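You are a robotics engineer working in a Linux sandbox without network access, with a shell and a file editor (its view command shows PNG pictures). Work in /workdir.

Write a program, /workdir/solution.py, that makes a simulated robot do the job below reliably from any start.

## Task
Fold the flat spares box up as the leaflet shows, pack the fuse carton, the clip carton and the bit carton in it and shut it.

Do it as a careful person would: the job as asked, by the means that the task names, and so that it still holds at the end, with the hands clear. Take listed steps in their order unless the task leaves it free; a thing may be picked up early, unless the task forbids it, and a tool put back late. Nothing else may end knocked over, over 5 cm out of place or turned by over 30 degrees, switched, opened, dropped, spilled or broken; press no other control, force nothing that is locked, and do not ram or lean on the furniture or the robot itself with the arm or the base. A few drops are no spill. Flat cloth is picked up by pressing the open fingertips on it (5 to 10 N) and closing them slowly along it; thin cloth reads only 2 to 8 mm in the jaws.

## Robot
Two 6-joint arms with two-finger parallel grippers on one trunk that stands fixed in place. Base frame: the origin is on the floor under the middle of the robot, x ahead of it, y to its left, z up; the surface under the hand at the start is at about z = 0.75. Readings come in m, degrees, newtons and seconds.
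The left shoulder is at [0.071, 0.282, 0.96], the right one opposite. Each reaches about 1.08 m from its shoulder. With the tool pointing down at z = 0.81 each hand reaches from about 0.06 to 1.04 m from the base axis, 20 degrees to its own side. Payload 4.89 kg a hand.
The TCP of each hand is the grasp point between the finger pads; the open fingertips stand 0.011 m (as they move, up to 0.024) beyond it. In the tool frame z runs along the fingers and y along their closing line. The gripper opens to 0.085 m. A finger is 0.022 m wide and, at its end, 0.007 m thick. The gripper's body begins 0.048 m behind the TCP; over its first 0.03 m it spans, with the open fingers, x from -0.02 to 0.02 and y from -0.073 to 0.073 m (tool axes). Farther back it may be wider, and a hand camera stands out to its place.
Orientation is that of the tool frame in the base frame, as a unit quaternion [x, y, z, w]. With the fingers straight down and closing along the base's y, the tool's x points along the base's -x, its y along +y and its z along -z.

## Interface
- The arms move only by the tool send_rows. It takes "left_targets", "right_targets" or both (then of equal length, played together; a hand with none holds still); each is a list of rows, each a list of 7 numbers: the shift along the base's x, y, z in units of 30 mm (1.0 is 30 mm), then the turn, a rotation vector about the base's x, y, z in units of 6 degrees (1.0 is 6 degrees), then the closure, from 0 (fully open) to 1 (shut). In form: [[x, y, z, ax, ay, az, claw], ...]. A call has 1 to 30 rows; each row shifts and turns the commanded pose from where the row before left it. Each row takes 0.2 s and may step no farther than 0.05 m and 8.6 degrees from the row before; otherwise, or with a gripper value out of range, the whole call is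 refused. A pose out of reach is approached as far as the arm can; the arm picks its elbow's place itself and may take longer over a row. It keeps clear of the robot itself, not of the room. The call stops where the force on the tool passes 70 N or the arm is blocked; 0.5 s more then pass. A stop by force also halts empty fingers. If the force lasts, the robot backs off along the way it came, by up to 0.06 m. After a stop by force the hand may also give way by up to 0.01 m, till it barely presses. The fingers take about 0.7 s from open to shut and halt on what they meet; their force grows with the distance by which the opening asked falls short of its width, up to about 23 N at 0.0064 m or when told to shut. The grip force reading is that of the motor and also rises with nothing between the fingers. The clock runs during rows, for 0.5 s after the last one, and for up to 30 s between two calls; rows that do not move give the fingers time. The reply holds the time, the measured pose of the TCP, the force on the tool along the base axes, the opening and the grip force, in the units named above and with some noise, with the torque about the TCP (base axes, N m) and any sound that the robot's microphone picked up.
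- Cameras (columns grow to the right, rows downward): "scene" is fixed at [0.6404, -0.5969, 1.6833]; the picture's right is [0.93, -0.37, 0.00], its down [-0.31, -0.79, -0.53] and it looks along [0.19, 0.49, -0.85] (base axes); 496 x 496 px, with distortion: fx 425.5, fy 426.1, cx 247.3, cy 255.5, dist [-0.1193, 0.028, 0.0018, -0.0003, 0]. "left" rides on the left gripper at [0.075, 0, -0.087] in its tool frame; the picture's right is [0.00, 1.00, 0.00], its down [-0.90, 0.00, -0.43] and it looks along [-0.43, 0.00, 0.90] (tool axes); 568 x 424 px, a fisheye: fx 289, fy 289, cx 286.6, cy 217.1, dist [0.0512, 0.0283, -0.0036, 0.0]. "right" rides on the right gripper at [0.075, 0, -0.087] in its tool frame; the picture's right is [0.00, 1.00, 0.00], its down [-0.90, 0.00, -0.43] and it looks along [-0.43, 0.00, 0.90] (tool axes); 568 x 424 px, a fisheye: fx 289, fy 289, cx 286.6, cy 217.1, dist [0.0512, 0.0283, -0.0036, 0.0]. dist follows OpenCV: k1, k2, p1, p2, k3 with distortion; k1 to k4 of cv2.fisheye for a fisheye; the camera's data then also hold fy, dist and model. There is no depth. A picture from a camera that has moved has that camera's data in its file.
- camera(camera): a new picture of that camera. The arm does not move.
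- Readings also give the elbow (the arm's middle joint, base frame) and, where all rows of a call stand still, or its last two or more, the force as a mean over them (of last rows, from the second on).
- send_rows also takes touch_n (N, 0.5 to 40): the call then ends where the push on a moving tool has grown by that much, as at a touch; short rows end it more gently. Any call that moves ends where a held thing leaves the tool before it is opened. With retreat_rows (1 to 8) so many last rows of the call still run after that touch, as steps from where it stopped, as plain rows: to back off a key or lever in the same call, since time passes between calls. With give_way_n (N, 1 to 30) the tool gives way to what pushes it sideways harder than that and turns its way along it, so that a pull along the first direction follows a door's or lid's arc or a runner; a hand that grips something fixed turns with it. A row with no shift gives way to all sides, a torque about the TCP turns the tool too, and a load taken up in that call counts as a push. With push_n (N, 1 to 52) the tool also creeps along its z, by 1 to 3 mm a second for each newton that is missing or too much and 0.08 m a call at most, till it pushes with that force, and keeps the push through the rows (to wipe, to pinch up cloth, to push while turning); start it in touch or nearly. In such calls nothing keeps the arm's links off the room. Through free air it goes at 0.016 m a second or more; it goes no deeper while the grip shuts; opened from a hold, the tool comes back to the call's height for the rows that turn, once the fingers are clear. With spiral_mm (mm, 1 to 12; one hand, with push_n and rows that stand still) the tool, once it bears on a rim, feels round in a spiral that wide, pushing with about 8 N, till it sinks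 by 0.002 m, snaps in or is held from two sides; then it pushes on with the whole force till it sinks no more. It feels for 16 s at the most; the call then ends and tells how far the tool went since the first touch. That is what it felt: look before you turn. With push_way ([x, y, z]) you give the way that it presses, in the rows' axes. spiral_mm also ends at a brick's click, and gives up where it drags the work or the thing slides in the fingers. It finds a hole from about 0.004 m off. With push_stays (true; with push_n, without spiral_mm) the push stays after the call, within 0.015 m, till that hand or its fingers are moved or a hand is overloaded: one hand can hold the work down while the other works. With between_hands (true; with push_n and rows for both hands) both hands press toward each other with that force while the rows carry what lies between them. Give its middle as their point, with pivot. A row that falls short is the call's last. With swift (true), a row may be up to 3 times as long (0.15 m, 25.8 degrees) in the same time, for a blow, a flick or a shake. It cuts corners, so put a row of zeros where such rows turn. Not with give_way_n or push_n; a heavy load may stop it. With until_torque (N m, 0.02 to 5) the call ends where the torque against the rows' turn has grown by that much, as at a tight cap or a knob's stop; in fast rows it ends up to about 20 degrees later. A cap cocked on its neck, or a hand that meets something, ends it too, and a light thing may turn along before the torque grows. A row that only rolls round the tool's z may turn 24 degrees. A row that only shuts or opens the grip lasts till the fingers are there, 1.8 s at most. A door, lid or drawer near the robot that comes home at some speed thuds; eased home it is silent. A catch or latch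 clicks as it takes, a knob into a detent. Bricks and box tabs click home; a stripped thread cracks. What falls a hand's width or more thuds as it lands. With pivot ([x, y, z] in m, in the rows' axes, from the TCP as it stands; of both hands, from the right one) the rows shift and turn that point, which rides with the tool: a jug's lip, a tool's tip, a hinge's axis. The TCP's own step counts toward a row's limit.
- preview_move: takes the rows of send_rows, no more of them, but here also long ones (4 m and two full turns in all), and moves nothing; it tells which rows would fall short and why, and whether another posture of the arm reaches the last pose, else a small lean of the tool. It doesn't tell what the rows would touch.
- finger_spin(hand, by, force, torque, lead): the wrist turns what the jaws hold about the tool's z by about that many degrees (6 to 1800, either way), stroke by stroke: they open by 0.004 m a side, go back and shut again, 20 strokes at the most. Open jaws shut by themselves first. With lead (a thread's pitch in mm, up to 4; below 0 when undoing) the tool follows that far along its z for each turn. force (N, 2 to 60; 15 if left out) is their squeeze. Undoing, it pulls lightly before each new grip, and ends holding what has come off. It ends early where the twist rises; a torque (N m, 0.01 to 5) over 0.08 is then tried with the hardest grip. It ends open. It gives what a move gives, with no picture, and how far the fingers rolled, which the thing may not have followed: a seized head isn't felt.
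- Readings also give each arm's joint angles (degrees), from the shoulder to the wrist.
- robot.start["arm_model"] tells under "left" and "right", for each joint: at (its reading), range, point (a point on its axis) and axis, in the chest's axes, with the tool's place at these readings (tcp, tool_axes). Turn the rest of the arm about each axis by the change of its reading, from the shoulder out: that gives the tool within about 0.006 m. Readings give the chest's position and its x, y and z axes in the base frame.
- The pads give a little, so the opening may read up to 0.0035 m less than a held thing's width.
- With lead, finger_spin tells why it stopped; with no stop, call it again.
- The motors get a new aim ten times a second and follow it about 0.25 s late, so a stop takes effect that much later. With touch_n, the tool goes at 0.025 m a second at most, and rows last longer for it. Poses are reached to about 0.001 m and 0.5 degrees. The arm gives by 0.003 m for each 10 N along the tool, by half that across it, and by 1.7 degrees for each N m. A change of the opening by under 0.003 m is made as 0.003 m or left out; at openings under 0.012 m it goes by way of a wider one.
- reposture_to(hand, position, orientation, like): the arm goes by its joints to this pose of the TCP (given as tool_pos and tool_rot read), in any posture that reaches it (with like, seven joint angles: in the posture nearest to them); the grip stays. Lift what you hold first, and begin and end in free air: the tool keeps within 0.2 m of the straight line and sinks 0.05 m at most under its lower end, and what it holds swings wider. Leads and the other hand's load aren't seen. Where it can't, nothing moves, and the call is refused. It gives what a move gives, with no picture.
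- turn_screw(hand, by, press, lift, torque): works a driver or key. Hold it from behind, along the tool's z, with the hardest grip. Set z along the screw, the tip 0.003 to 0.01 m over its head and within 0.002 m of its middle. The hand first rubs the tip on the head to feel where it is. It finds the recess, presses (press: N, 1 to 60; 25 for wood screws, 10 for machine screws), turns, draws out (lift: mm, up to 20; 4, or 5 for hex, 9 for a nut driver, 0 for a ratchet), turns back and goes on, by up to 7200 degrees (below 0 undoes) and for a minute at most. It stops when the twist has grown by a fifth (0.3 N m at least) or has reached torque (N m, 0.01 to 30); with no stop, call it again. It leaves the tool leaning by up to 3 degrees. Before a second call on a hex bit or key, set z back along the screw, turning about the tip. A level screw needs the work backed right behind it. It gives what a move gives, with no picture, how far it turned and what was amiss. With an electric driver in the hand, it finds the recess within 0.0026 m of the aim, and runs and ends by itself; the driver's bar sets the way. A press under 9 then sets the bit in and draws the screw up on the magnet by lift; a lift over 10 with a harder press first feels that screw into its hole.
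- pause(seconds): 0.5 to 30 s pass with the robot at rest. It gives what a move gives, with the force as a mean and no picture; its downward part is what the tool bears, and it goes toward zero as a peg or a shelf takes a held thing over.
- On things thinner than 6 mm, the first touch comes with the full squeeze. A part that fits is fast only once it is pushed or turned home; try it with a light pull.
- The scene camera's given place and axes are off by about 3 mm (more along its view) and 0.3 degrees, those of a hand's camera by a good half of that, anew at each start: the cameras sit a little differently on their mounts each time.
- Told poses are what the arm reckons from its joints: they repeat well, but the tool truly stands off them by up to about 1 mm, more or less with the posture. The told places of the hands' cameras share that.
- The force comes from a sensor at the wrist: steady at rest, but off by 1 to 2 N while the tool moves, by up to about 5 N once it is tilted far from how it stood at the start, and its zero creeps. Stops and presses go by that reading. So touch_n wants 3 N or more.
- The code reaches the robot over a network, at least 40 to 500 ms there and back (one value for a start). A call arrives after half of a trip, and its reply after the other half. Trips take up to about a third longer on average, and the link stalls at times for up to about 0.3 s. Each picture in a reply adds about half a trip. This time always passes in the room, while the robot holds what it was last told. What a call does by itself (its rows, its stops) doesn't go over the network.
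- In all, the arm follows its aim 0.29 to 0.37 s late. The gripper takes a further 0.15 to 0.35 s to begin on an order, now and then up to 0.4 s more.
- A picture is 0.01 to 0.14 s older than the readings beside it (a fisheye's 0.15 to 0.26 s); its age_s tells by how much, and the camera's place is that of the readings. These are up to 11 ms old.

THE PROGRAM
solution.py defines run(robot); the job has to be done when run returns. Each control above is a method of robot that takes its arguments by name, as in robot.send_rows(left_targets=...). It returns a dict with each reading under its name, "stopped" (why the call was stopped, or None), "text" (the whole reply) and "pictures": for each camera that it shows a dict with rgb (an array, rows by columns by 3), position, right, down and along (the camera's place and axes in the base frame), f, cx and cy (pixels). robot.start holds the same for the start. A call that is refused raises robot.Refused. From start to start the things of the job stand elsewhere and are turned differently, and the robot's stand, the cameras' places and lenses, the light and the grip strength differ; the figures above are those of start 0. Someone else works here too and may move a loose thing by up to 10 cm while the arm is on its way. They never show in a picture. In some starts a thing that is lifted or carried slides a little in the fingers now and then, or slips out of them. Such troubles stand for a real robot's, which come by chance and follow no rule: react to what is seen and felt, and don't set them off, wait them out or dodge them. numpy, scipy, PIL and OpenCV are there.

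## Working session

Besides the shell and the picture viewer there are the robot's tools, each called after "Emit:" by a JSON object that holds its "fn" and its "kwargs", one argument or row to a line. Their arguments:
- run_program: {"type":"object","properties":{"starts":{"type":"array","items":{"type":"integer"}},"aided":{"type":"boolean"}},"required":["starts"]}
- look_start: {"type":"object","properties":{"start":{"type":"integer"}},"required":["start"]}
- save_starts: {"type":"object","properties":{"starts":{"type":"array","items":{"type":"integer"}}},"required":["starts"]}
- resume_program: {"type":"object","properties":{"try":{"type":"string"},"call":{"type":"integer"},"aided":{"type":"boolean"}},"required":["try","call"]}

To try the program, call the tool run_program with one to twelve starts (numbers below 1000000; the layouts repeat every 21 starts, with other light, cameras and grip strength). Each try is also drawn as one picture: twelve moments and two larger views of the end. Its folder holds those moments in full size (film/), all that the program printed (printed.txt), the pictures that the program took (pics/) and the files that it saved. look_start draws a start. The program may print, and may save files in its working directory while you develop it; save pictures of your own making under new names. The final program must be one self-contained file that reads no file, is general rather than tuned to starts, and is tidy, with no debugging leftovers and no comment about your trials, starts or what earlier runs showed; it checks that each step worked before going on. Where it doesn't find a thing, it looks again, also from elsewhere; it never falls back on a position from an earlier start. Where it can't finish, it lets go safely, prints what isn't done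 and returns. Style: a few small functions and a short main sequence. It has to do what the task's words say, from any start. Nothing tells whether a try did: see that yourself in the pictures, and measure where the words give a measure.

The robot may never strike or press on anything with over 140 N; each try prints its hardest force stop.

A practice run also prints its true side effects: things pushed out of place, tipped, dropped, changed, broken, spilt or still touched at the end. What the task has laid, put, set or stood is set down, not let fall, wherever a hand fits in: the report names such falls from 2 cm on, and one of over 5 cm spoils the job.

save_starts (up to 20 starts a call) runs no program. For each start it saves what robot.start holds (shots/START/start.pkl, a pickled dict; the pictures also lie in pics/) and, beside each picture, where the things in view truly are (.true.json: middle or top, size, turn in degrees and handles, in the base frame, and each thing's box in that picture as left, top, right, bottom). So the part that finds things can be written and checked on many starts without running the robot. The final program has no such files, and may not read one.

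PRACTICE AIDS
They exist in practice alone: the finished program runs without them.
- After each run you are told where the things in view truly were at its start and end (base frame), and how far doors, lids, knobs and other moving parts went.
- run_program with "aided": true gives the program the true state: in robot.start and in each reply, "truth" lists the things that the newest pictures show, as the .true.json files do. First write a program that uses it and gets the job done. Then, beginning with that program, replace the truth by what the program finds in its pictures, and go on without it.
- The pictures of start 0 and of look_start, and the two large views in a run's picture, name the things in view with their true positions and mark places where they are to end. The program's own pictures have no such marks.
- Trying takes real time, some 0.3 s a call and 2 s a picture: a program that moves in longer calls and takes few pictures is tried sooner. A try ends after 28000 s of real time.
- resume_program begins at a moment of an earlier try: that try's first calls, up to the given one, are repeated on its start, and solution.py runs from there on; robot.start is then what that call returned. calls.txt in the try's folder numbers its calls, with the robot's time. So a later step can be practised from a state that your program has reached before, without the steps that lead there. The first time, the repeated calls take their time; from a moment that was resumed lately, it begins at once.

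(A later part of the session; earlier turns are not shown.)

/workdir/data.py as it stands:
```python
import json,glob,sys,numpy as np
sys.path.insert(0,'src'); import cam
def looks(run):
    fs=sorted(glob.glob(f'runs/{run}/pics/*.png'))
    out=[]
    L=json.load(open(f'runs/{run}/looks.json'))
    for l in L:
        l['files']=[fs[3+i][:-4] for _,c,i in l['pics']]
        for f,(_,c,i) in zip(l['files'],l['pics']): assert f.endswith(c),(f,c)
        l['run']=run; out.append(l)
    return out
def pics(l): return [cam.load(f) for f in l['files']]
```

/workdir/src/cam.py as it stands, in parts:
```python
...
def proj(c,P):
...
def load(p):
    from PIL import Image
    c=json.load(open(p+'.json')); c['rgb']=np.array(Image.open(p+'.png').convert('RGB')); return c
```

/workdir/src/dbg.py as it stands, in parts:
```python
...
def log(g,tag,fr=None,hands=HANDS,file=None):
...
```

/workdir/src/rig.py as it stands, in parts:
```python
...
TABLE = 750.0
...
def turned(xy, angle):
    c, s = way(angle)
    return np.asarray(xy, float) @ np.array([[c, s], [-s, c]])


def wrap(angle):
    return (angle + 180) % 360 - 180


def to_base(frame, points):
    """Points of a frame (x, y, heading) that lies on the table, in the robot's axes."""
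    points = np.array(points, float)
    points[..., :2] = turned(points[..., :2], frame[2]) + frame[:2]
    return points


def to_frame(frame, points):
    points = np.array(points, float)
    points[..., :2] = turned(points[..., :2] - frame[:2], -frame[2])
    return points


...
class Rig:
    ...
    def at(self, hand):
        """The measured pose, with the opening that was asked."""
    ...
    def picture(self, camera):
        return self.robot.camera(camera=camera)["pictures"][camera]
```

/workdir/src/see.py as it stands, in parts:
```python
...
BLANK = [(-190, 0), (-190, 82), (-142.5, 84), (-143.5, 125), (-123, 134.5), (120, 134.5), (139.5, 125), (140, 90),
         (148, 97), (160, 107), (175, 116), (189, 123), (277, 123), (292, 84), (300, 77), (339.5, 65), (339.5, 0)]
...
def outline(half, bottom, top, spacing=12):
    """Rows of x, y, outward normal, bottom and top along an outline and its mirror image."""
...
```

View /workdir/v/m.png

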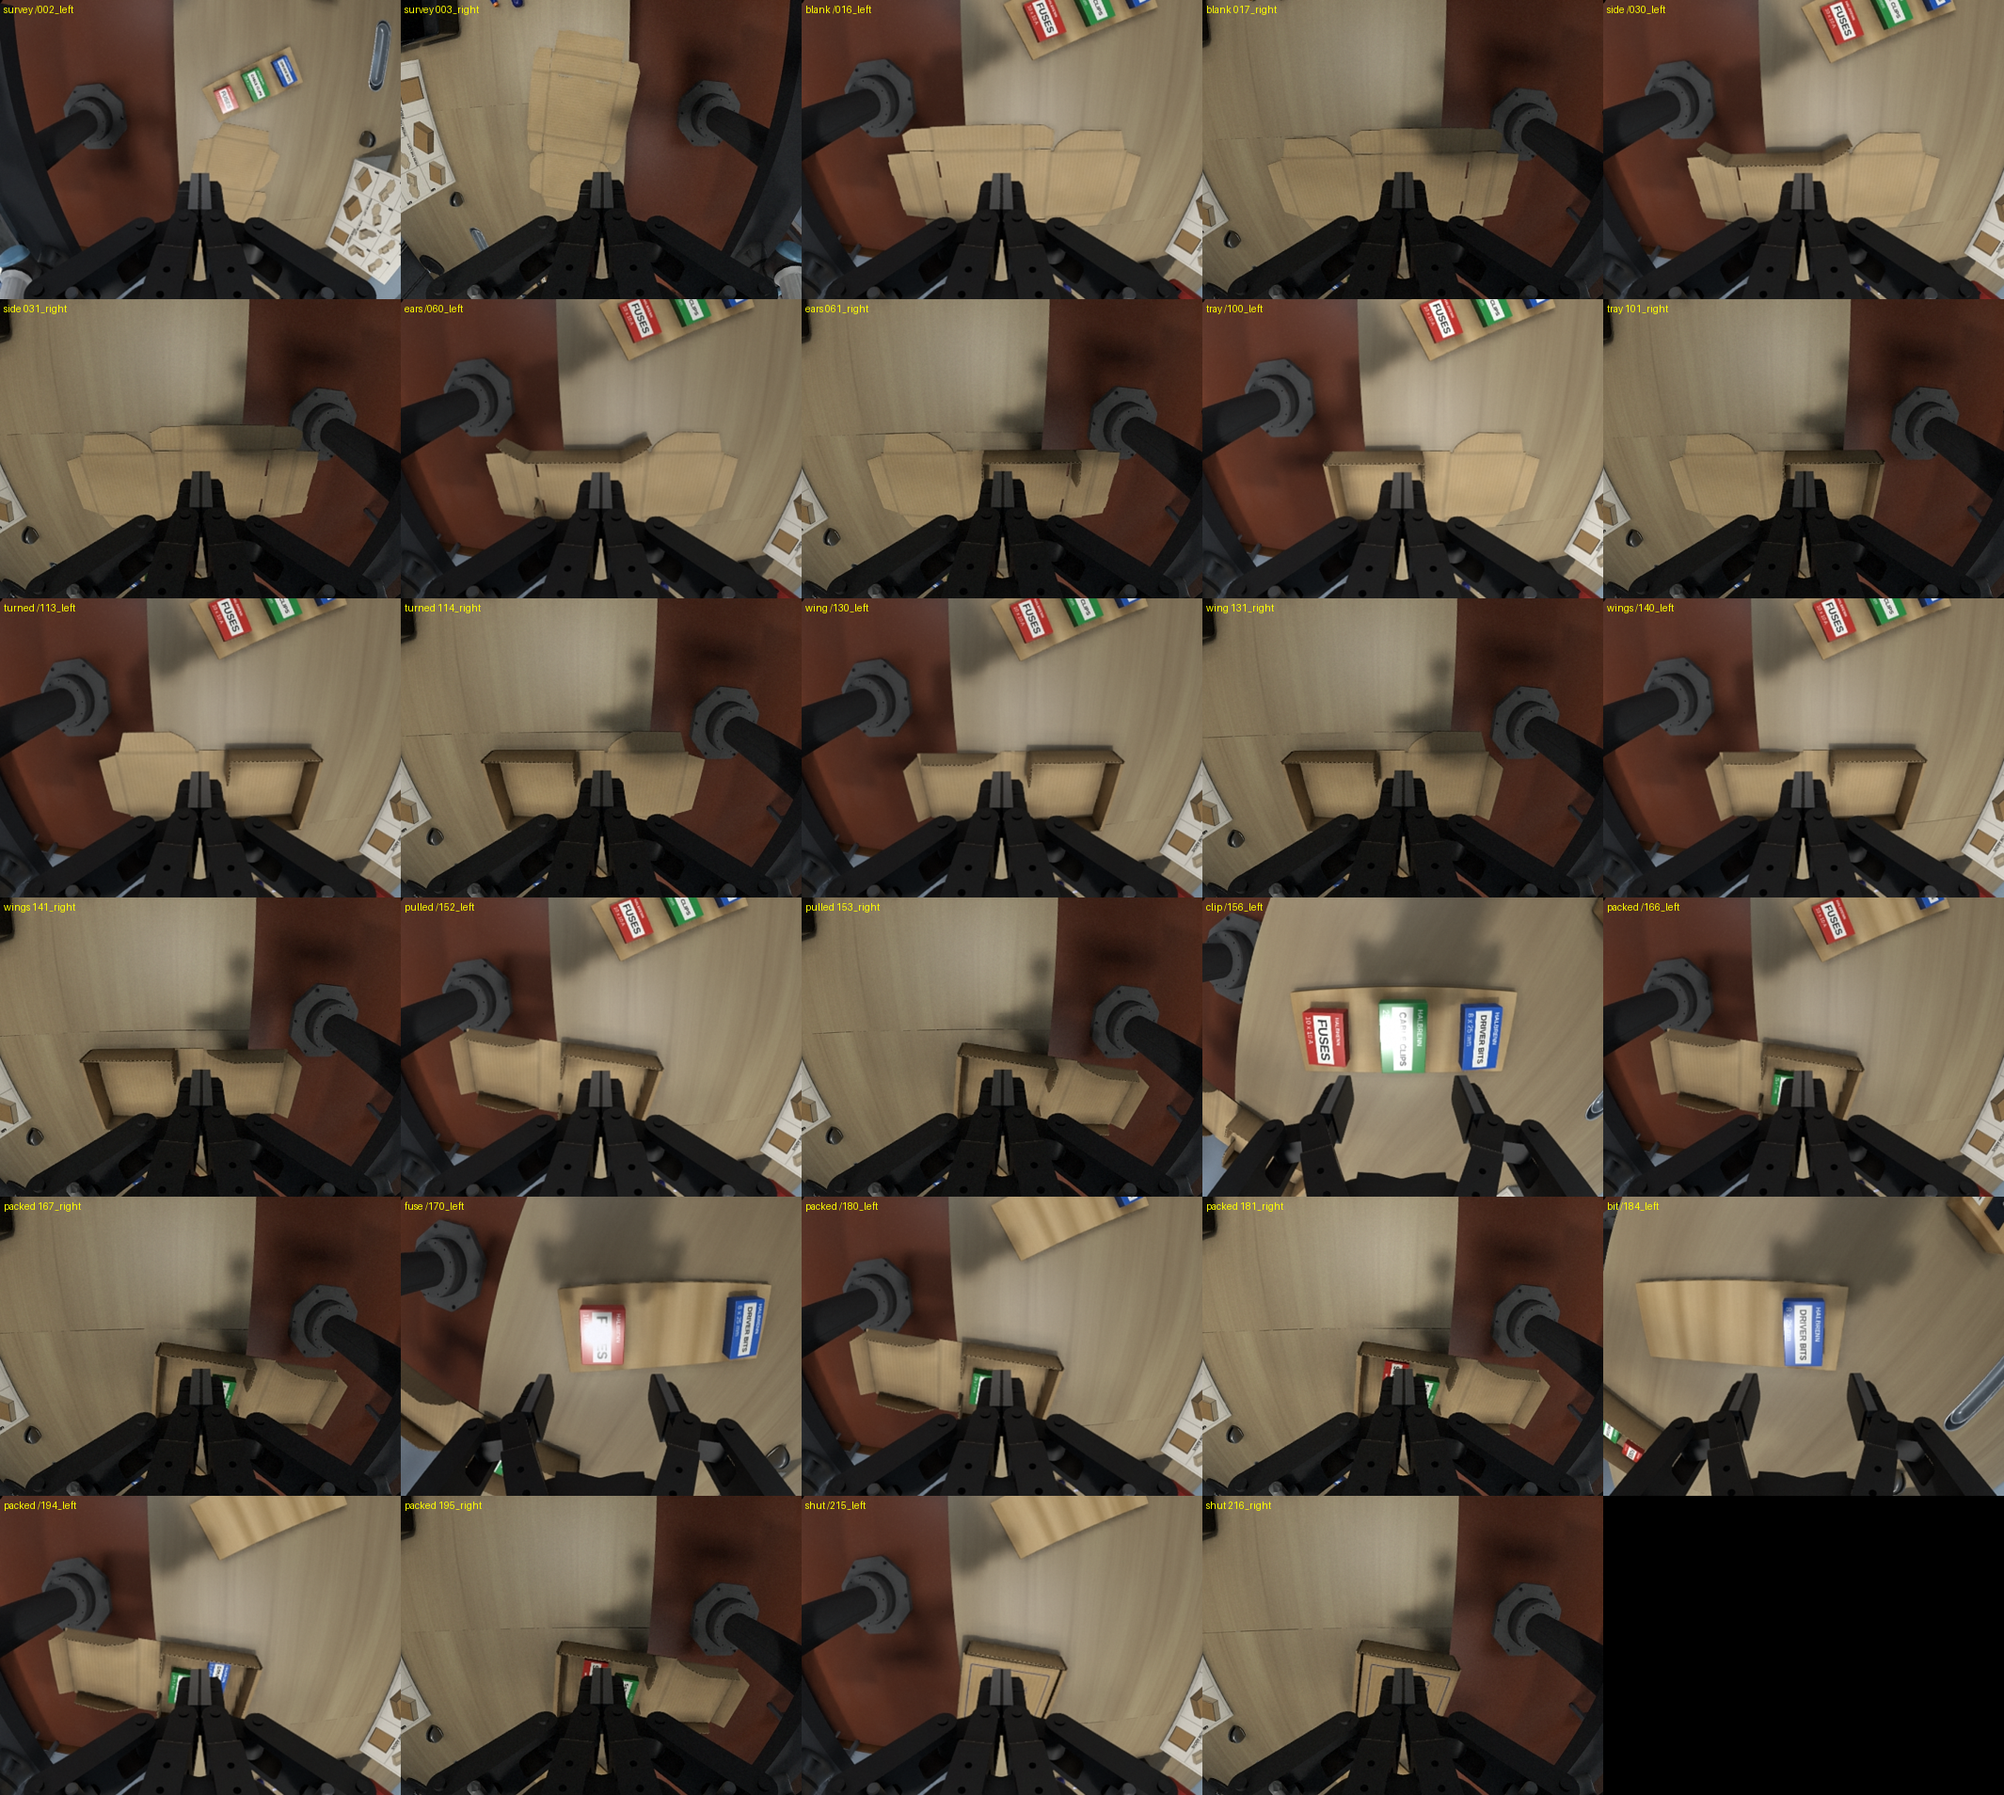

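```bash
cd /workdir && cat > v1.py <<'E'
from data import *
import cv2
np.set_printoptions(precision=2,suppress=True,linewidth=200)
runs=['033_start0','033_start3','033_start5','033_start6','033_start14','033_start15','038_start9','039_start4','039_start8','039_start11']
for k,r in enumerate(runs):
    l=looks(r)[0]; b=l['truth']['box']; h=np.radians(b['yaw']+90); R=np.array([[np.cos(h),np.sin(h)],[-np.sin(h),np.cos(h)]])
    for j,c in enumerate(pics(l)):
        im=cv2.GaussianBlur(c['rgb'].astype(np.float32),(0,0),1); L=np.log(im+2)
        def samp(P):
            px=cam.proj(c,P); ok=(px[:,0]>0)&(px[:,0]<567)&(px[:,1]>0)&(px[:,1]<245); px=px[ok].round().astype(int); v=L[px[:,1],px[:,0]]
            if len(v)<10: return '-'
            return '%s%s L%.0f'%(np.percentile(v[:,0]-v[:,2],[10,50,90]),np.percentile(v[:,0]-v[:,1],[10,50,90]),np.exp(np.median(v[:,0])))
        rng=np.random.default_rng(0)
        q=rng.uniform([-.18,-.075],[.32,.075],(600,2))@R+b['centre'][:2]
        t=rng.uniform([-.25,-.2],[.4,.2],(3000,2)); t=t[(abs(t[:,1])>.145)|(t[:,0]<-.2)|(t[:,0]>.35)]@R+b['centre'][:2]; t=t[(t[:,0]>.66)&(t[:,1]<.12)]
        f=rng.uniform([.38,-.2],[.48,.2],(400,2))
        print(r[4:],'LR'[j],'card',samp(np.c_[q,np.full(len(q),.753)]),'table',samp(np.c_[t,np.full(len(t),.75)]),'floor',samp(np.c_[f,np.full(len(f),.75)]))
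E
python3 v1.py | sed 's/0\./\./g'
```

```text
start0 L card [.27 .29 .3 ][.05 .06 .07] L175 table [.1  .15 .16][-.    .01  .02] L159 floor [-.16 -.12  .74][-.11 -.08  .5 ] L60
start0 R card [.28 .35 .37][.07 .11 .12] L155 table [.12 .17 .28][.03 .05 .09] L177 floor [-.1  -.06  .73][-.05 -.02  .5 ] L68
start3 L card [.43 .45 .46][.13 .14 .15] L184 table [.24 .33 .36][.07 .09 .1 ] L168 floor [.01 .12 .94][-.03  .05  .59] L60
start3 R card [.51 .53 .55][.18 .18 .19] L183 table [.3  .37 .45][.11 .13 .15] L176 floor [.1  .16 .95][.02 .07 .59] L69
start5 L card [.39 .4  .42][.14 .15 .15] L240 table [.18 .22 .27][.08 .09 .1 ] L225 floor [-.02  .07  .85][-.01  .07  .57] L76
start5 R card [.38 .4  .41][.14 .15 .15] L169 table [.2  .3  .33][.08 .11 .12] L148 floor [-.05  .02  .86][-.02  .04  .57] L58
start6 L card [.5  .52 .53][.17 .18 .18] L181 table [.28 .31 .35][.11 .12 .13] L180 floor [.09 .28 1.03][.02 .15 .64] L57
start6 R card [.54 .56 .58][.19 .2  .21] L169 table [.36 .43 .47][.13 .15 .16] L156 floor [.13 .22 1.01][.04 .11 .62] L62
start14 L card [.42 .45 .47][.12 .14 .15] L156 table [.02 .23 .26][.   .07 .09] L192 floor [.01 .12 .95][-.02  .04  .59] L67
start14 R card [.4  .46 .48][.12 .15 .16] L132 table [.29 .34 .38][.09 .11 .12] L138 floor [.01 .06 .94][-.01  .03  .59] L55
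start15 L card [.41 .43 .45][.14 .14 .15] L184 table [.24 .26 .3 ][.08 .09 .1 ] L175 floor [-.01  .11  .92][-.02  .07  .6 ] L53
start15 R card [.37 .38 .4 ][.11 .12 .12] L200 table [.16 .23 .3 ][.04 .06 .08] L187 floor [-.06  .06  .82][-.04  .04  .54] L73
start9 L card [.21 .22 .23][.06 .06 .07] L187 table [.05 .07 .09][.   .01 .02] L177 floor [-.22  .19  .61][-.11  .19  .47] L59
start9 R card [.24 .25 .26][.07 .08 .08] L186 table [.04 .13 .18][.01 .03 .05] L162 floor [-.18 -.07  .64][-.09 -.01  .47] L74
start4 L card [.44 .45 .47][.16 .17 .18] L187 table [.28 .32 .34][.11 .13 .13] L167 floor [.02 .1  .95][.02 .08 .63] L58
start4 R card [.4  .42 .43][.14 .15 .15] L193 table [.22 .26 .35][.08 .1  .13] L192 floor [-.03  .03  .83][-.02  .04  .55] L70
start8 L card [.44 .46 .47][.14 .14 .15] L145 table [.32 .32 .33][.09 .1  .1 ] L130 floor [.   .35 .99][-.02  .23  .64] L44
start8 R card [.41 .43 .45][.13 .14 .15] L179 table [.23 .27 .35][.08 .09 .11] L179 floor [-.01  .14  .8 ][-.01  .11  .54] L70
start11 L card [.41 .42 .43][.14 .14 .14] L173 table [.25 .29 .31][.08 .09 .1 ] L151 floor [-.04  .05  .82][-.03  .04  .57] L45
start11 R card [.43 .45 .47][.13 .14 .15] L164 table [.25 .29 .35][.07 .08 .11] L157 floor [-.02  .04  .79][-.03  .03  .53] L59
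```

```bash
cd /workdir && cat > v1.py <<'E'
from data import *
import cv2
from PIL import Image
fs=sorted(glob.glob('runs/041_start19/pics/*.png'))
print([f[-13:-4] for f in fs])
sel=[fs[-6][:-4],fs[-12][:-4] if len(fs)>12 else fs[0][:-4], looks('039_start8')[1]['files'][1],looks('039_start8')[5]['files'][1]]
out=[]
for f in sel:
    c=cam.load(f); im=cv2.GaussianBlur(c['rgb'].astype(np.float32),(0,0),.7); L=np.log(im+2)
    a=L[...,0]-L[...,2]; b=L[...,0]-L[...,1]; a0=np.median(a[im[...,1]>90]); d=b-a/3; d0=np.median(d[im[...,1]>90])
    g=lambda v:np.repeat(np.clip(v*255,0,255).astype(np.uint8)[...,None],3,2)
    out.append(np.hstack([c['rgb'],g((a-a0)/.5+.4),g((d-d0)/.4+.3)]))
Image.fromarray(np.vstack(out)).save('v/m2.png')
E
python3 v1.py
```

```text
['200_right', '/201_left', '/203_left', '204_right', '/206_left', '207_right', '/209_left', '210_right', '/237_left', '238_right', '/240_left', '241_right', '/243_left', '244_right', '247_scene', '/248_left']
```

View /workdir/v/m2.png

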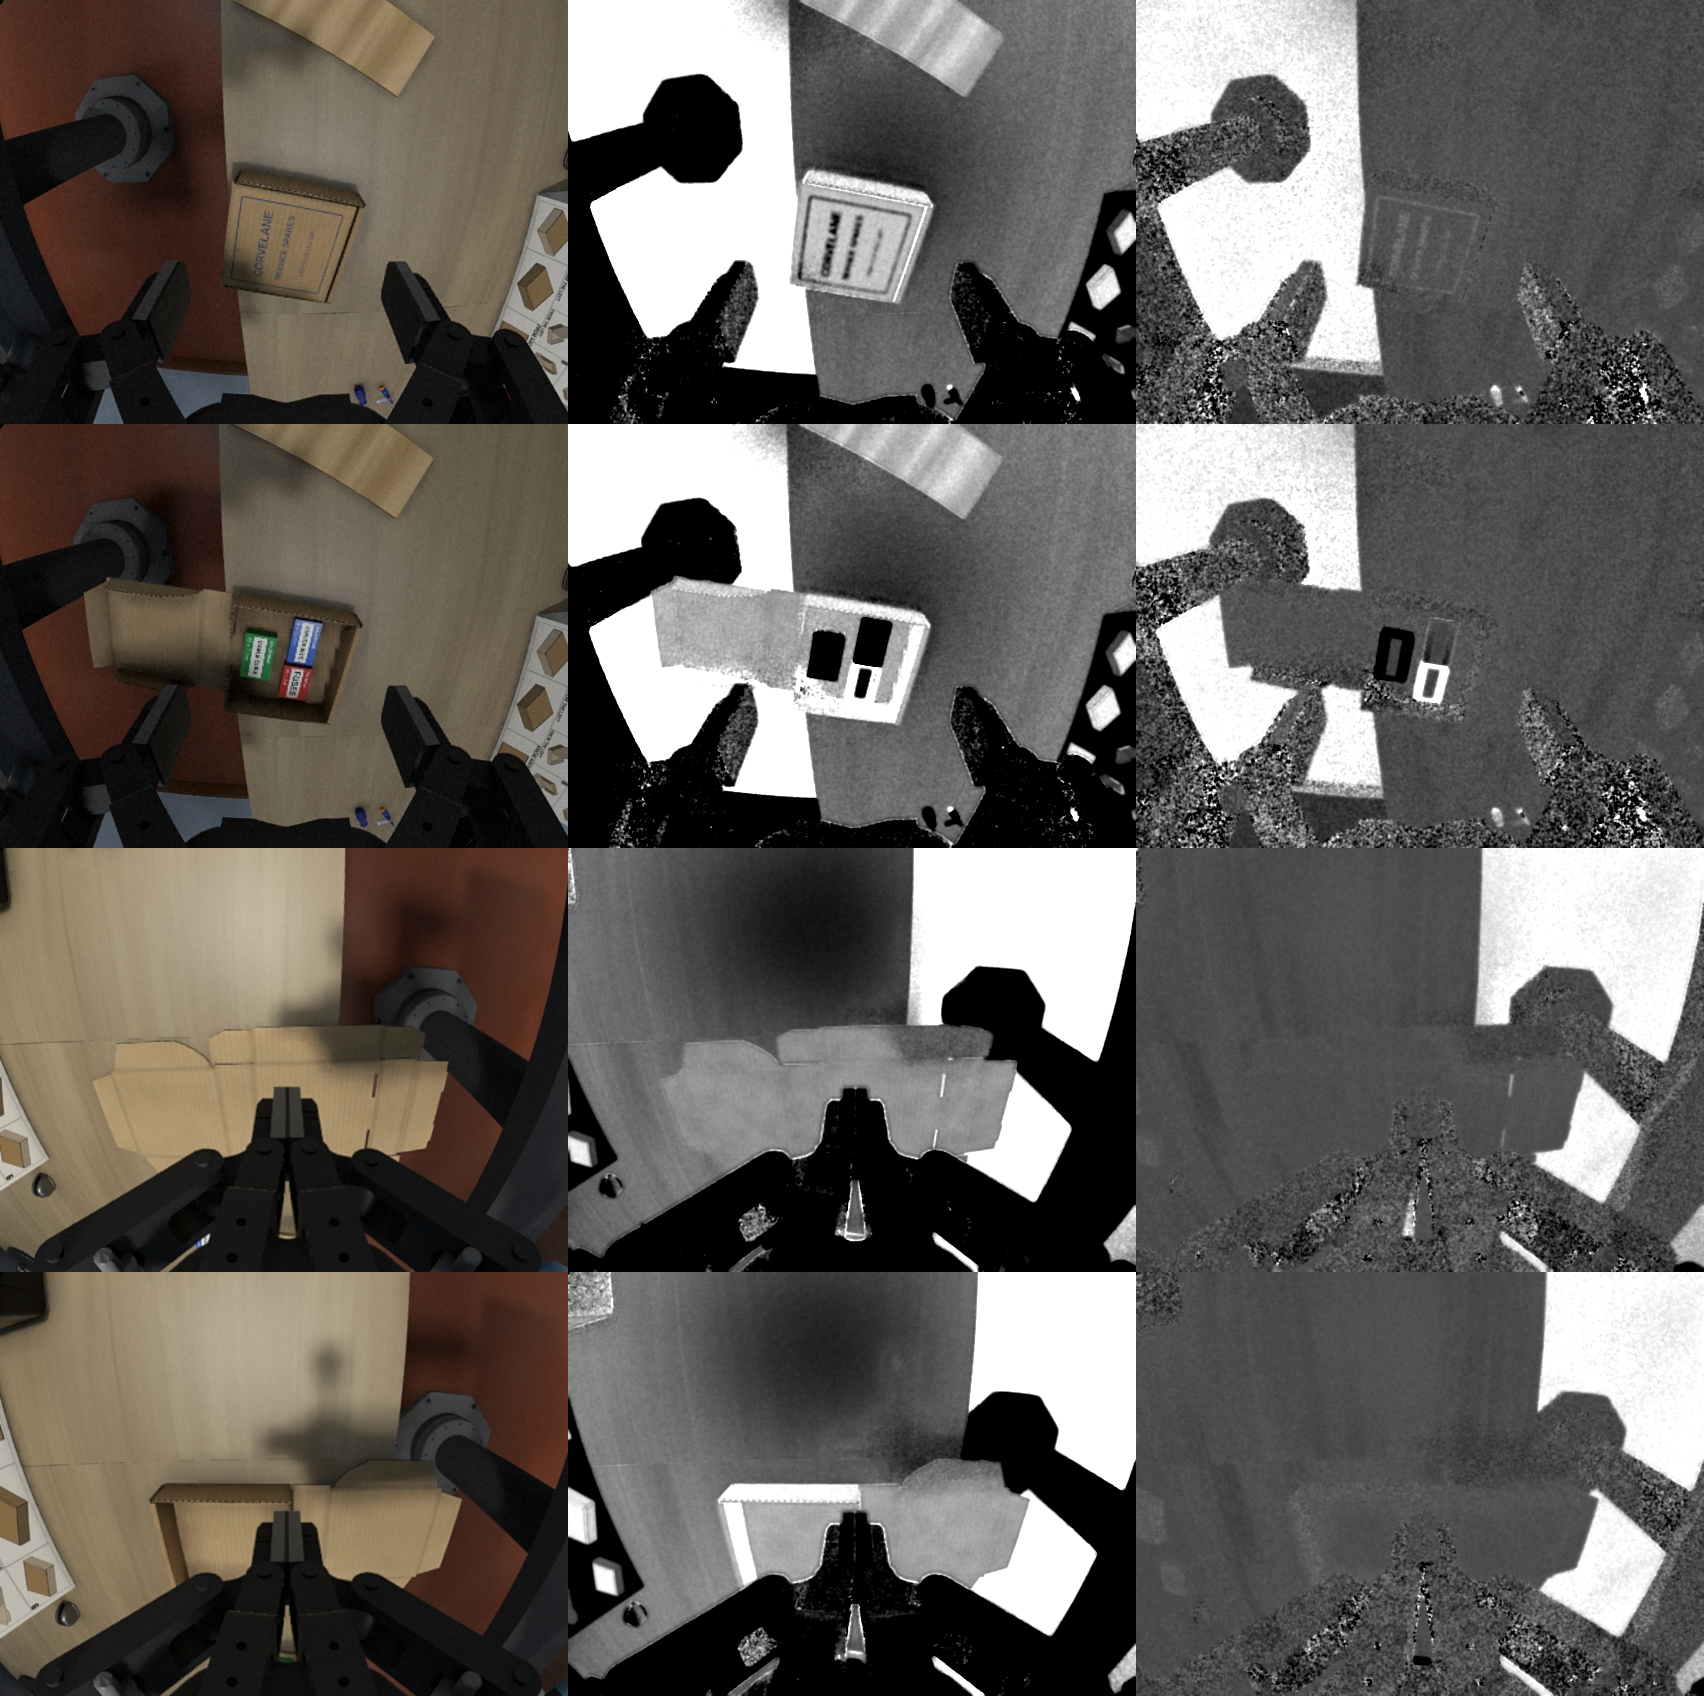

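```bash
cd /workdir
cat > src/vis.py <<'E'


# ---------------------------------------------------------------- seeing
CORNER, EXTENT = np.array([250, -650]), (900, 1250)  # the part of the table's plane that is mapped, 1 mm a pixel


class View:
    """A hand camera's picture laid out on the table's plane, as tints that shadows leave alone."""

    def __init__(self, picture):
        self.eye = 1000 * np.array(picture["position"]) - [0, 0, TABLE]
        x, y = np.indices(EXTENT) + CORNER[:, None, None]
        axes = np.array([picture[k] for k in ("right", "down", "along")])
        rays = (np.dstack([x, y, 0 * x]) - self.eye) @ axes.T
        off = np.hypot(rays[..., 0], rays[..., 1]) + 1e-9
        angle = np.arctan2(off, rays[..., 2])
        bend = angle * np.polyval([*picture["dist"][::-1], 1], angle ** 2) / off
        u, v = picture["f"] * bend * rays[..., 0], picture["fy"] * bend * rays[..., 1]
        rgb = cv2.GaussianBlur(np.float32(picture["rgb"]), (0, 0), 0.7)
        rgb = cv2.remap(rgb, np.float32(u + picture["cx"]), np.float32(v + picture["cy"]), cv2.INTER_LINEAR,
                        borderValue=(np.nan,) * 3)
        rgb[(v > 170) | (v > 38) & (np.abs(u) > 85)] = np.nan  # the open fingers
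        r, g, b = np.moveaxis(np.log(rgb + 4), 2, 0)
        wood = g > np.nanpercentile(g, 90) - 0.4
        self.warm = r - b - np.median((r - b)[wood])
        self.red = r - g - np.median((r - g)[wood]) - self.warm / 3
        self.card = np.maximum(np.minimum(self.warm, 0.35) - 3 * np.maximum(self.red - 0.06, 0), -0.3)

    def sample(self, tint, xy, z):
        """The tint where points that stand z over the table are seen."""
        flat = self.eye[:2] + (xy - self.eye[:2]) * (self.eye[2] / (self.eye[2] - z))[..., None] - CORNER
        flat = np.float32(flat[..., ::-1]).reshape(-1, xy.shape[-2], 2)
        return cv2.remap(getattr(self, tint), flat, None, cv2.INTER_LINEAR, borderValue=np.nan).reshape(xy.shape[:-1])


def contrast(views, tint, shape, frames, depth):
    """For each frame and view, by how much the tint drops across each point of the shape's outline."""
    heading = np.exp(1j * np.radians(frames[:, 2:]))
    xy, out = ((shape[:, i] + 1j * shape[:, i + 1]) * heading for i in (0, 2))
    xy, out = np.dstack([xy.real, xy.imag]) + frames[:, None, :2], np.dstack([out.real, out.imag])
    drops = []
    for view in views:
        z = np.where(np.sum((view.eye[:2] - xy) * out, axis=2) > 0, shape[:, 4], shape[:, 5])
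        drops.append(view.sample(tint, xy - depth * out, z) - view.sample(tint, xy + depth * out, z))
    return np.hstack(drops)


def match(views, tint, shape, guess, reach, turn):
    """The frame near the guess in which the shape's outline fits best, and the share of it that shows there."""
    size = np.linalg.norm(shape[:, :2] - shape[:, :2].mean(0), axis=1).max()
    middle = shape[:, :2].mean(0)
    centred = shape - [*middle, 0, 0, 0, 0]
    step = np.array([1, 1, np.degrees(1 / size)]) * size / 18
    best = np.array([[*to_base(guess, middle), guess[2]]])
    counts = np.ceil(np.array([reach, reach, turn]) / step)
    while step[0] > 0.1:
        grid = np.stack(np.meshgrid(*[np.arange(-n, n + 1) for n in counts]), -1).reshape(-1, 3) * step
        frames = np.unique((best[:, None] + grid).reshape(-1, 3).round(3), axis=0)
        drops = (contrast(views, tint, centred, part, max(step[0], 1.2)) for part in np.array_split(frames, len(frames) // 4000 + 1))
        scores = np.hstack([np.nansum(d / np.sqrt(np.abs(d) + 0.03), axis=1) for d in drops])
        best = frames[np.argsort(-scores)[:12 if step[0] > 2 else 1]]
        step, counts = step / 2, (2, 2, 2)
    frame = np.array([*to_base(best[0], -middle), wrap(best[0, 2])])
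    return frame, shown(views, tint, shape, frame)


def shown(views, tint, shape, frame):
    drops = contrast(views, tint, shape, frame[None], 3).reshape(len(views), -1)
    return np.mean(np.any(drops > 0.05, axis=0))
E
cat > t_see.py <<'E'
from data import *
import time
exec(open('src/rig.py').read()+open('src/see.py').read()+open('src/vis.py').read())
np.set_printoptions(precision=1,suppress=True,linewidth=200)
def tframe(l):
    T=l['truth']; b=T['box']; f=np.array([b['centre'][0]*1000,b['centre'][1]*1000,wrap(b['yaw']+90)])
    # refine with hinge pivots that are fixed to the base
    P=[((0,0),b['centre'])]+[(p,T[n]['pivot']) for n,p in (('left side',(0,86.5)),('right side',(0,-86.5)),('front wall',(-86.6,0)),('back wall',(86.6,0))) if n in l['fresh']]
    if len(P)>2:
        A=np.array([p for p,_ in P],float); B=np.array([q[:2] for _,q in P])*1000
        a=(A-A.mean(0))@[1,1j]; bb=(B-B.mean(0))@[1,1j]; h=np.degrees(np.angle((bb*a.conj()).sum()))
        h=f[2]+np.clip(wrap(h-f[2]),-.5,.5); f=np.array([*(B.mean(0)-turned(A.mean(0),h)),h])
    return f
def err(f,t): return np.array([*to_frame(t,f[:2]),wrap(f[2]-t[2])])
RUNS=[d[5:] for d in sorted(glob.glob('runs/03[389]_*'))]
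if __name__=='__main__':
  FLAT=outline(BLANK,0,2.8)
  for r in RUNS:
    L=looks(r); o=r
    for l in L[:2]:
        t=tframe(l); t0=time.time(); V=[View(p) for p in pics(l)]; t1=time.time()
        f,q=match(V,'card',FLAT,*((np.array([700,-120,0]),250,180) if l['tag']=='survey' else (t+[20,-15,4],40,10)))
        o+=f" | {l['tag']} {err(f,t)} q{q:.2f} {t1-t0:.1f}+{time.time()-t1:.1f}s"
        if l['tag']=='blank': o+=' '+' '.join(str(err(match([v],'card',FLAT,f,5,1)[0],t)) for v in V)
    print(o)
E
python3 t_see.py
```

```text
033_start0 | survey [-3.3 -1.4  0.2] q0.96 0.4+3.4s | blank [-0.5 -1.  -0.4] q0.74 0.3+0.1s [-2.  -0.7 -0.3] [ 1.7 -3.1 -0.1]
033_start11 | survey [-0.5  0.3  0.6] q0.90 0.2+3.1s | blank [-4.7  2.7  0.1] q0.58 0.2+0.1s [-4.8  2.5  0. ] [ 3.3 -2.1 -0.1]
033_start14 | survey [ 0.5 -2.1  0.5] q0.98 0.2+2.9s | blank [-1.7  1.5 -0.5] q0.74 0.2+0.1s [-1.9  1.6 -0.4] [-0.5 -1.8  0. ]
033_start15 | survey [3.  1.6 1.1] q0.77 0.2+3.6s | blank [-3.8  1.5 -0.2] q0.64 0.2+0.1s [-4.3  1.6 -0.3] [-2.3 -2.7 -0. ]
033_start19 | survey [ 9.2 -0.8 -0.3] q0.72 0.2+3.3s
033_start3 | survey [ 4.2 -3.4 -0.6] q0.83 0.2+3.0s | blank [ 0.7 -2.7 -0. ] q0.80 0.2+0.1s [-0.4 -1.   0.8] [ 1.9 -0.3 -0.5]
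033_start5 | survey [ 0.1 -3.5  0.7] q0.73 0.2+3.1s | blank [ 2.3  2.9 -0.9] q0.62 0.2+0.1s [-6.5  3.4 -0.4] [ 3.4 -0.9 -0.2]
033_start6 | survey [ 9.1 -2.2  0.7] q0.76 0.2+3.3s | blank [-2.5  6.8 -0.3] q0.59 0.2+0.1s [-2.6  6.6 -0.6] [2.1 0.3 0.1]
038_start0 | survey [-2.7 -1.2  0.2] q0.95 0.2+3.2s | blank [-0.7 -1.5 -0.2] q0.76 0.3+0.1s [-1.7 -1.1 -0.2] [ 0.7 -2.9 -0.2]
038_start11 | survey [-0.8 -0.1  0.3] q0.79 0.2+3.4s | blank [-4.8  3.  -0.1] q0.55 0.2+0.1s [-5.2  3.  -0.1] [ 5.4 -2.4 -0.4]
038_start15 | survey [3.1 1.3 1. ] q0.68 0.3+3.2s | blank [-3.2  1.9 -0.2] q0.67 0.2+0.1s [-3.2  1.9 -0.2] [-2.8 -2.6  0.2]
038_start19 | survey [ 9.6 -1.2 -0.1] q0.70 0.2+3.0s | blank [ 3.  -1.2 -0.1] q0.84 0.2+0.1s [ 0.1 -0.3 -0.1] [ 3.8 -4.   0.5]
038_start6 | survey [ 8.5 -2.   0.5] q0.80 0.2+3.1s | blank [-2.4  0.8  0.1] q0.66 0.2+0.1s [-4.9  6.8 -0.7] [ 4.7  0.3 -0.2]
038_start9 | survey [-0.1 -3.   0. ] q0.77 0.2+3.4s | blank [-4.6  1.1 -0.6] q0.70 0.3+0.1s [-5.4  1.2 -0.7] [-2.  -2.4 -0.1]
039_start11 | survey [-0.4  0.   0.6] q0.80 0.2+3.3s | blank [-4.8  3.   0.1] q0.55 0.3+0.1s [-4.9  2.9  0.1] [ 4.3 -1.9 -0.1]
039_start19 | survey [ 9.4 -0.3 -0.5] q0.70 0.2+3.3s | blank [ 1.9 -1.1 -0.2] q0.88 0.2+0.1s [ 0.2 -0.9  0. ] [ 3.8 -5.   0.6]
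039_start4 | survey [ 0.4 -4.7  0.6] q0.93 0.2+3.3s | blank [-1.8  1.3  0.1] q0.58 0.2+0.1s [-2.5  0.9 -0.1] [ 5.6 -2.9  0.1]
039_start8 | survey [-3.2 -1.4  0.3] q0.95 0.2+3.2s | blank [-2.6  0.4 -0.9] q0.66 0.2+0.1s [-2.6  0.9 -0.6] [-0.6 -5.2  0.2]
```

```bash
cd /workdir && cat > t_cal.py <<'E'
from t_see import *
from scipy.ndimage import gaussian_filter1d
FLAT=outline(BLANK,0,2.8,8)
def edges(v,shape,f,reach=5):
    xy=to_base(f,shape[:,:2]); n=turned(shape[:,2:4],f[2]); z=np.where(((v.eye[:2]-xy)*n).sum(1)>0,shape[:,4],shape[:,5])
    s=np.arange(-reach-3,reach+3.1,.25)
    pr=v.sample('card',xy[:,None]+s[:,None]*n[:,None],z[:,None]+0*s)
    d=-gaussian_filter1d(pr,4,axis=1,order=1)[:,12:-12]*4; ok=~np.isnan(d).any(1); d=np.nan_to_num(d)
    e=s[12:-12][d.argmax(1)]; ok&=(d.max(1)>.015)&(abs(e)<reach)
    return np.c_[xy+e[:,None]*n,z][ok],ok
def corrected(p,P,c):
    R=np.array([p[k] for k in('right','down','along')]); eye=1000*np.array(p['position'])-[0,0,TABLE]
    ray=Rotation.from_rotvec(c[3:],degrees=True).apply((P-eye)@R.T)@R; eye=eye+c[:3]@R
    return (eye+ray*((P[:,2]-eye[2])/ray[:,2])[:,None])[:,:2]
from scipy.optimize import least_squares
if __name__=='__main__':
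  np.set_printoptions(precision=2)
  RES=[]
  for r in RUNS[:8]:
    L=[l for l in looks(r) if l['tag'] in('survey','blank','rev')]
    for j in (0,1):
        D=[]
        for l in L:
            p=pics(l)[j]; t=tframe(l); v=View(p); f,q=match([v],'card',FLAT,t,10,1); P,ok=edges(v,FLAT,f); D.append((p,P,ok,t,l['tag']))
        def res(c,D): return np.hstack([((to_frame(t,corrected(p,P,c))-FLAT[ok,:2])*FLAT[ok,2:4]).sum(1) for p,P,ok,t,_ in D])
        fit=lambda D:least_squares(lambda c:np.r_[res(c,D),c/[5,5,5,1,1,1]],np.zeros(6),loss='cauchy').x
        c=fit(D); print(r[4:],'LR'[j],c,' '.join(f"{d[4]} n{d[2].sum()} {np.median(abs(res(c,[d]))):.2f}/{np.median(abs(res(fit([d]),[d]))):.2f}" for d in D))
        for d in D:
            e=np.full(len(FLAT),np.nan); e[d[2]]=res(c,[d]); RES.append(e)
  RES=np.array(RES); h=len(FLAT)//2; m=np.nanmedian(np.r_[RES[:,:h],RES[:,h:]],0)
  print(' '.join(f'({a:.0f},{b:.0f}){e:+.1f}' for (a,b),e in zip(FLAT[:h,:2],m)))
E
python3 t_cal.py 2>&1 | grep -v Warn
```

```text
start0 L [ 1.51  3.33  1.68  0.68  0.21 -0.03] survey n81 1.65/0.29 blank n81 1.10/0.56 rev n67 1.23/0.75 rev n77 0.87/0.49
Traceback (most recent call last):
  File "/workdir/t_cal.py", line 24, in <module>
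    p=pics(l)[j]; t=tframe(l); v=View(p); f,q=match([v],'card',FLAT,t,10,1); P,ok=edges(v,FLAT,f); D.append((p,P,ok,t,l['tag']))
      ~~~~~~~^^^
IndexError: list index out of range
```

```bash
cd /workdir && python3 - <<'E'
from data import *
for l in looks('033_start0'): print(l['tag'],[ (f[-9:],cam.load(f)['position'],cam.load(f)['along']) for f in l['files']])
E
sed -i 's/p=pics(l)\[j\]; t=tframe(l); v=View(p);/ps=[cam.load(f) for f in l["files"] if f.endswith(HANDS[j])]\n            if not ps: continue\n            p=ps[0]; t=tframe(l); v=View(p);/' t_cal.py; python3 t_cal.py 2>&1 | grep -v Warn
```

```text
survey [('/002_left', [0.7186, 0.2492, 1.2708], [-0.0062, -0.4342, -0.9008]), ('003_right', [0.7195, -0.2993, 1.2714], [-0.0042, 0.429, -0.9033])]
blank [('/014_left', [0.5698, 0.1631, 1.0909], [-0.0014, -0.4326, -0.9016]), ('015_right', [0.5699, -0.3249, 1.0921], [-0.0008, 0.4259, -0.9048])]
rev [('/018_left', [0.5696, 0.0125, 1.0908], [-0.0011, 0.43, -0.9029])]
rev [('023_right', [0.5691, -0.1749, 1.092], [0.0022, -0.4284, -0.9036])]
side [('/036_left', [0.574, 0.1654, 1.0912], [-0.0006, -0.4306, -0.9026]), ('037_right', [0.5739, -0.3227, 1.092], [-0.0049, 0.4291, -0.9033])]
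ears [('/059_left', [0.5747, 0.1643, 1.0915], [0.0011, -0.4309, -0.9024]), ('060_right', [0.5737, -0.3238, 1.0917], [-0.0019, 0.4319, -0.9019])]
tray [('/096_left', [0.5771, 0.1637, 1.0911], [0.0017, -0.4322, -0.9018]), ('097_right', [0.576, -0.324, 1.0916], [-0.0044, 0.4322, -0.9018])]
start0 L [ 3.07  4.41 -1.82  0.79 -0.13 -0.3 ] survey n81 0.65/0.29 blank n81 0.86/0.56 rev n67 1.72/0.75
start0 R [ 3.16 -1.86  0.03 -0.51 -0.06 -0.28] survey n88 1.29/0.91 blank n72 1.14/0.68 rev n77 0.83/0.49
start11 L [ 0.86  3.75  0.88  0.29  0.23 -0.04] survey n63 0.39/0.35 blank n82 1.04/0.46 rev n74 4.89/0.65
start11 R [ 1.46 -0.48 -1.16 -0.13  0.14 -0.32] survey n94 1.65/0.98 blank n90 1.43/0.59 rev n89 1.47/0.65
start14 L [ 0.35  1.72 -0.31  0.08 -0.03 -0.2 ] survey n81 0.67/0.72 blank n91 0.75/0.58 rev n75 1.00/0.99
start14 R [ 6.79 -0.25 -1.26 -0.11 -0.62 -0.15] survey n90 0.68/0.63 blank n81 1.22/0.70 rev n81 2.25/0.46
start15 L [-0.34  1.94  0.73  0.25  0.48 -0.05] survey n88 1.02/0.45 blank n90 0.54/0.47 blank n92 0.70/0.54 rev n83 4.48/0.72
start15 R [13.6   4.29  2.19  0.38 -1.64  0.19] survey n77 1.37/0.58 blank n73 1.07/0.57 blank n77 0.89/0.64 rev n78 2.78/0.48
start19 L [ -9.25 -25.01   3.26  -2.47   1.07   0.38] survey n79 0.61/0.61
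start19 R [17.   -0.57  5.88 -0.6  -1.93 -0.85] survey n96 0.45/0.45
start3 L [ 0.01  1.99  1.8   0.25  0.4  -0.24] survey n80 1.05/0.58 blank n81 1.34/0.82 blank n92 0.91/0.53 rev n81 0.93/0.73
start3 R [ 0.67  0.44 -0.14 -0.07 -0.25 -0.48] survey n84 1.07/0.80 blank n78 0.56/0.37 blank n86 0.99/0.98 rev n80 2.57/0.77
start5 L [-1.55 -0.12  1.84 -0.28  0.48 -0.59] survey n47 0.45/0.22 blank n82 1.56/0.60 rev n74 1.41/0.57
start5 R [-0.74  5.13  2.15  0.57  0.44  0.14] survey n64 0.74/0.61 blank n83 1.07/0.89 rev n85 1.07/0.75
start6 L [-3.02  5.07  3.92  0.09  0.61 -0.47] survey n99 1.52/0.66 blank n97 1.15/0.80 blank n96 1.13/0.72 rev n79 5.02/0.83
start6 R [ 5.61  1.33  0.31  0.37 -0.43  0.07] survey n112 1.09/0.65 blank n81 0.78/0.72 blank n93 1.05/0.90 rev n88 1.33/0.88
(-190,4)-0.3 (-190,12)-0.1 (-190,20)-0.3 (-190,29)+0.2 (-190,37)+2.1 (-190,45)+2.1 (-190,53)+2.3 (-190,62)+2.1 (-190,70)-0.3 (-190,78)-0.9 (-186,82)-0.6 (-178,82)+0.0 (-170,83)+0.1 (-162,83)+0.3 (-154,84)+0.2 (-146,84)+0.5 (-143,88)+0.8 (-143,96)+0.7 (-143,104)+0.8 (-143,113)+0.7 (-143,121)+0.3 (-140,127)-0.8 (-133,130)-0.3 (-126,133)-0.6 (-119,134)-0.7 (-111,134)-0.2 (-103,134)-0.2 (-95,134)-0.1 (-87,134)-0.0 (-78,134)+1.6 (-70,134)+1.7 (-62,134)+1.6 (-54,134)+1.5 (-46,134)+1.5 (-38,134)+1.4 (-30,134)+1.8 (-22,134)+1.5 (-14,134)+0.6 (-6,134)+0.4 (3,134)+0.9 (11,134)+0.5 (19,134)+0.9 (27,134)+1.1 (35,134)+0.5 (43,134)+0.8 (51,134)+1.0 (59,134)+0.8 (67,134)+0.7 (75,134)+0.5 (84,134)+0.6 (92,134)-0.9 (100,134)-0.7 (108,134)-0.9 (116,134)-0.6 (123,133)-1.0 (130,130)-0.8 (136,127)-0.6 (140,121)-0.2 (140,112)+0.2 (140,103)+0.3 (140,94)+0.0 (144,94)-1.7 (151,100)+0.2 (157,104)+0.7 (164,109)+1.1 (171,114)+1.1 (178,118)+1.1 (186,121)+1.2 (193,123)+0.1 (201,123)+0.3 (209,123)+0.2 (217,123)+0.3 (225,123)+0.4 (233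,123)+0.5 (241,123)+0.6 (249,123)+0.6 (257,123)+0.6 (265,123)+0.8 (273,123)+0.6 (278,119)-0.6 (282,111)+0.1 (284,104)-0.2 (288,96)-0.1 (290,88)-0.2 (296,80)+2.6 (304,76)+0.5 (312,73)+0.7 (320,71)+0.6 (328,69)+1.0 (336,66)+0.7 (340,61)-0.1 (340,53)+0.1 (340,45)-0.1 (340,37)-0.1 (340,28)-0.2 (340,20)-0.1 (340,12)-0.1 (340,4)+0.1
```

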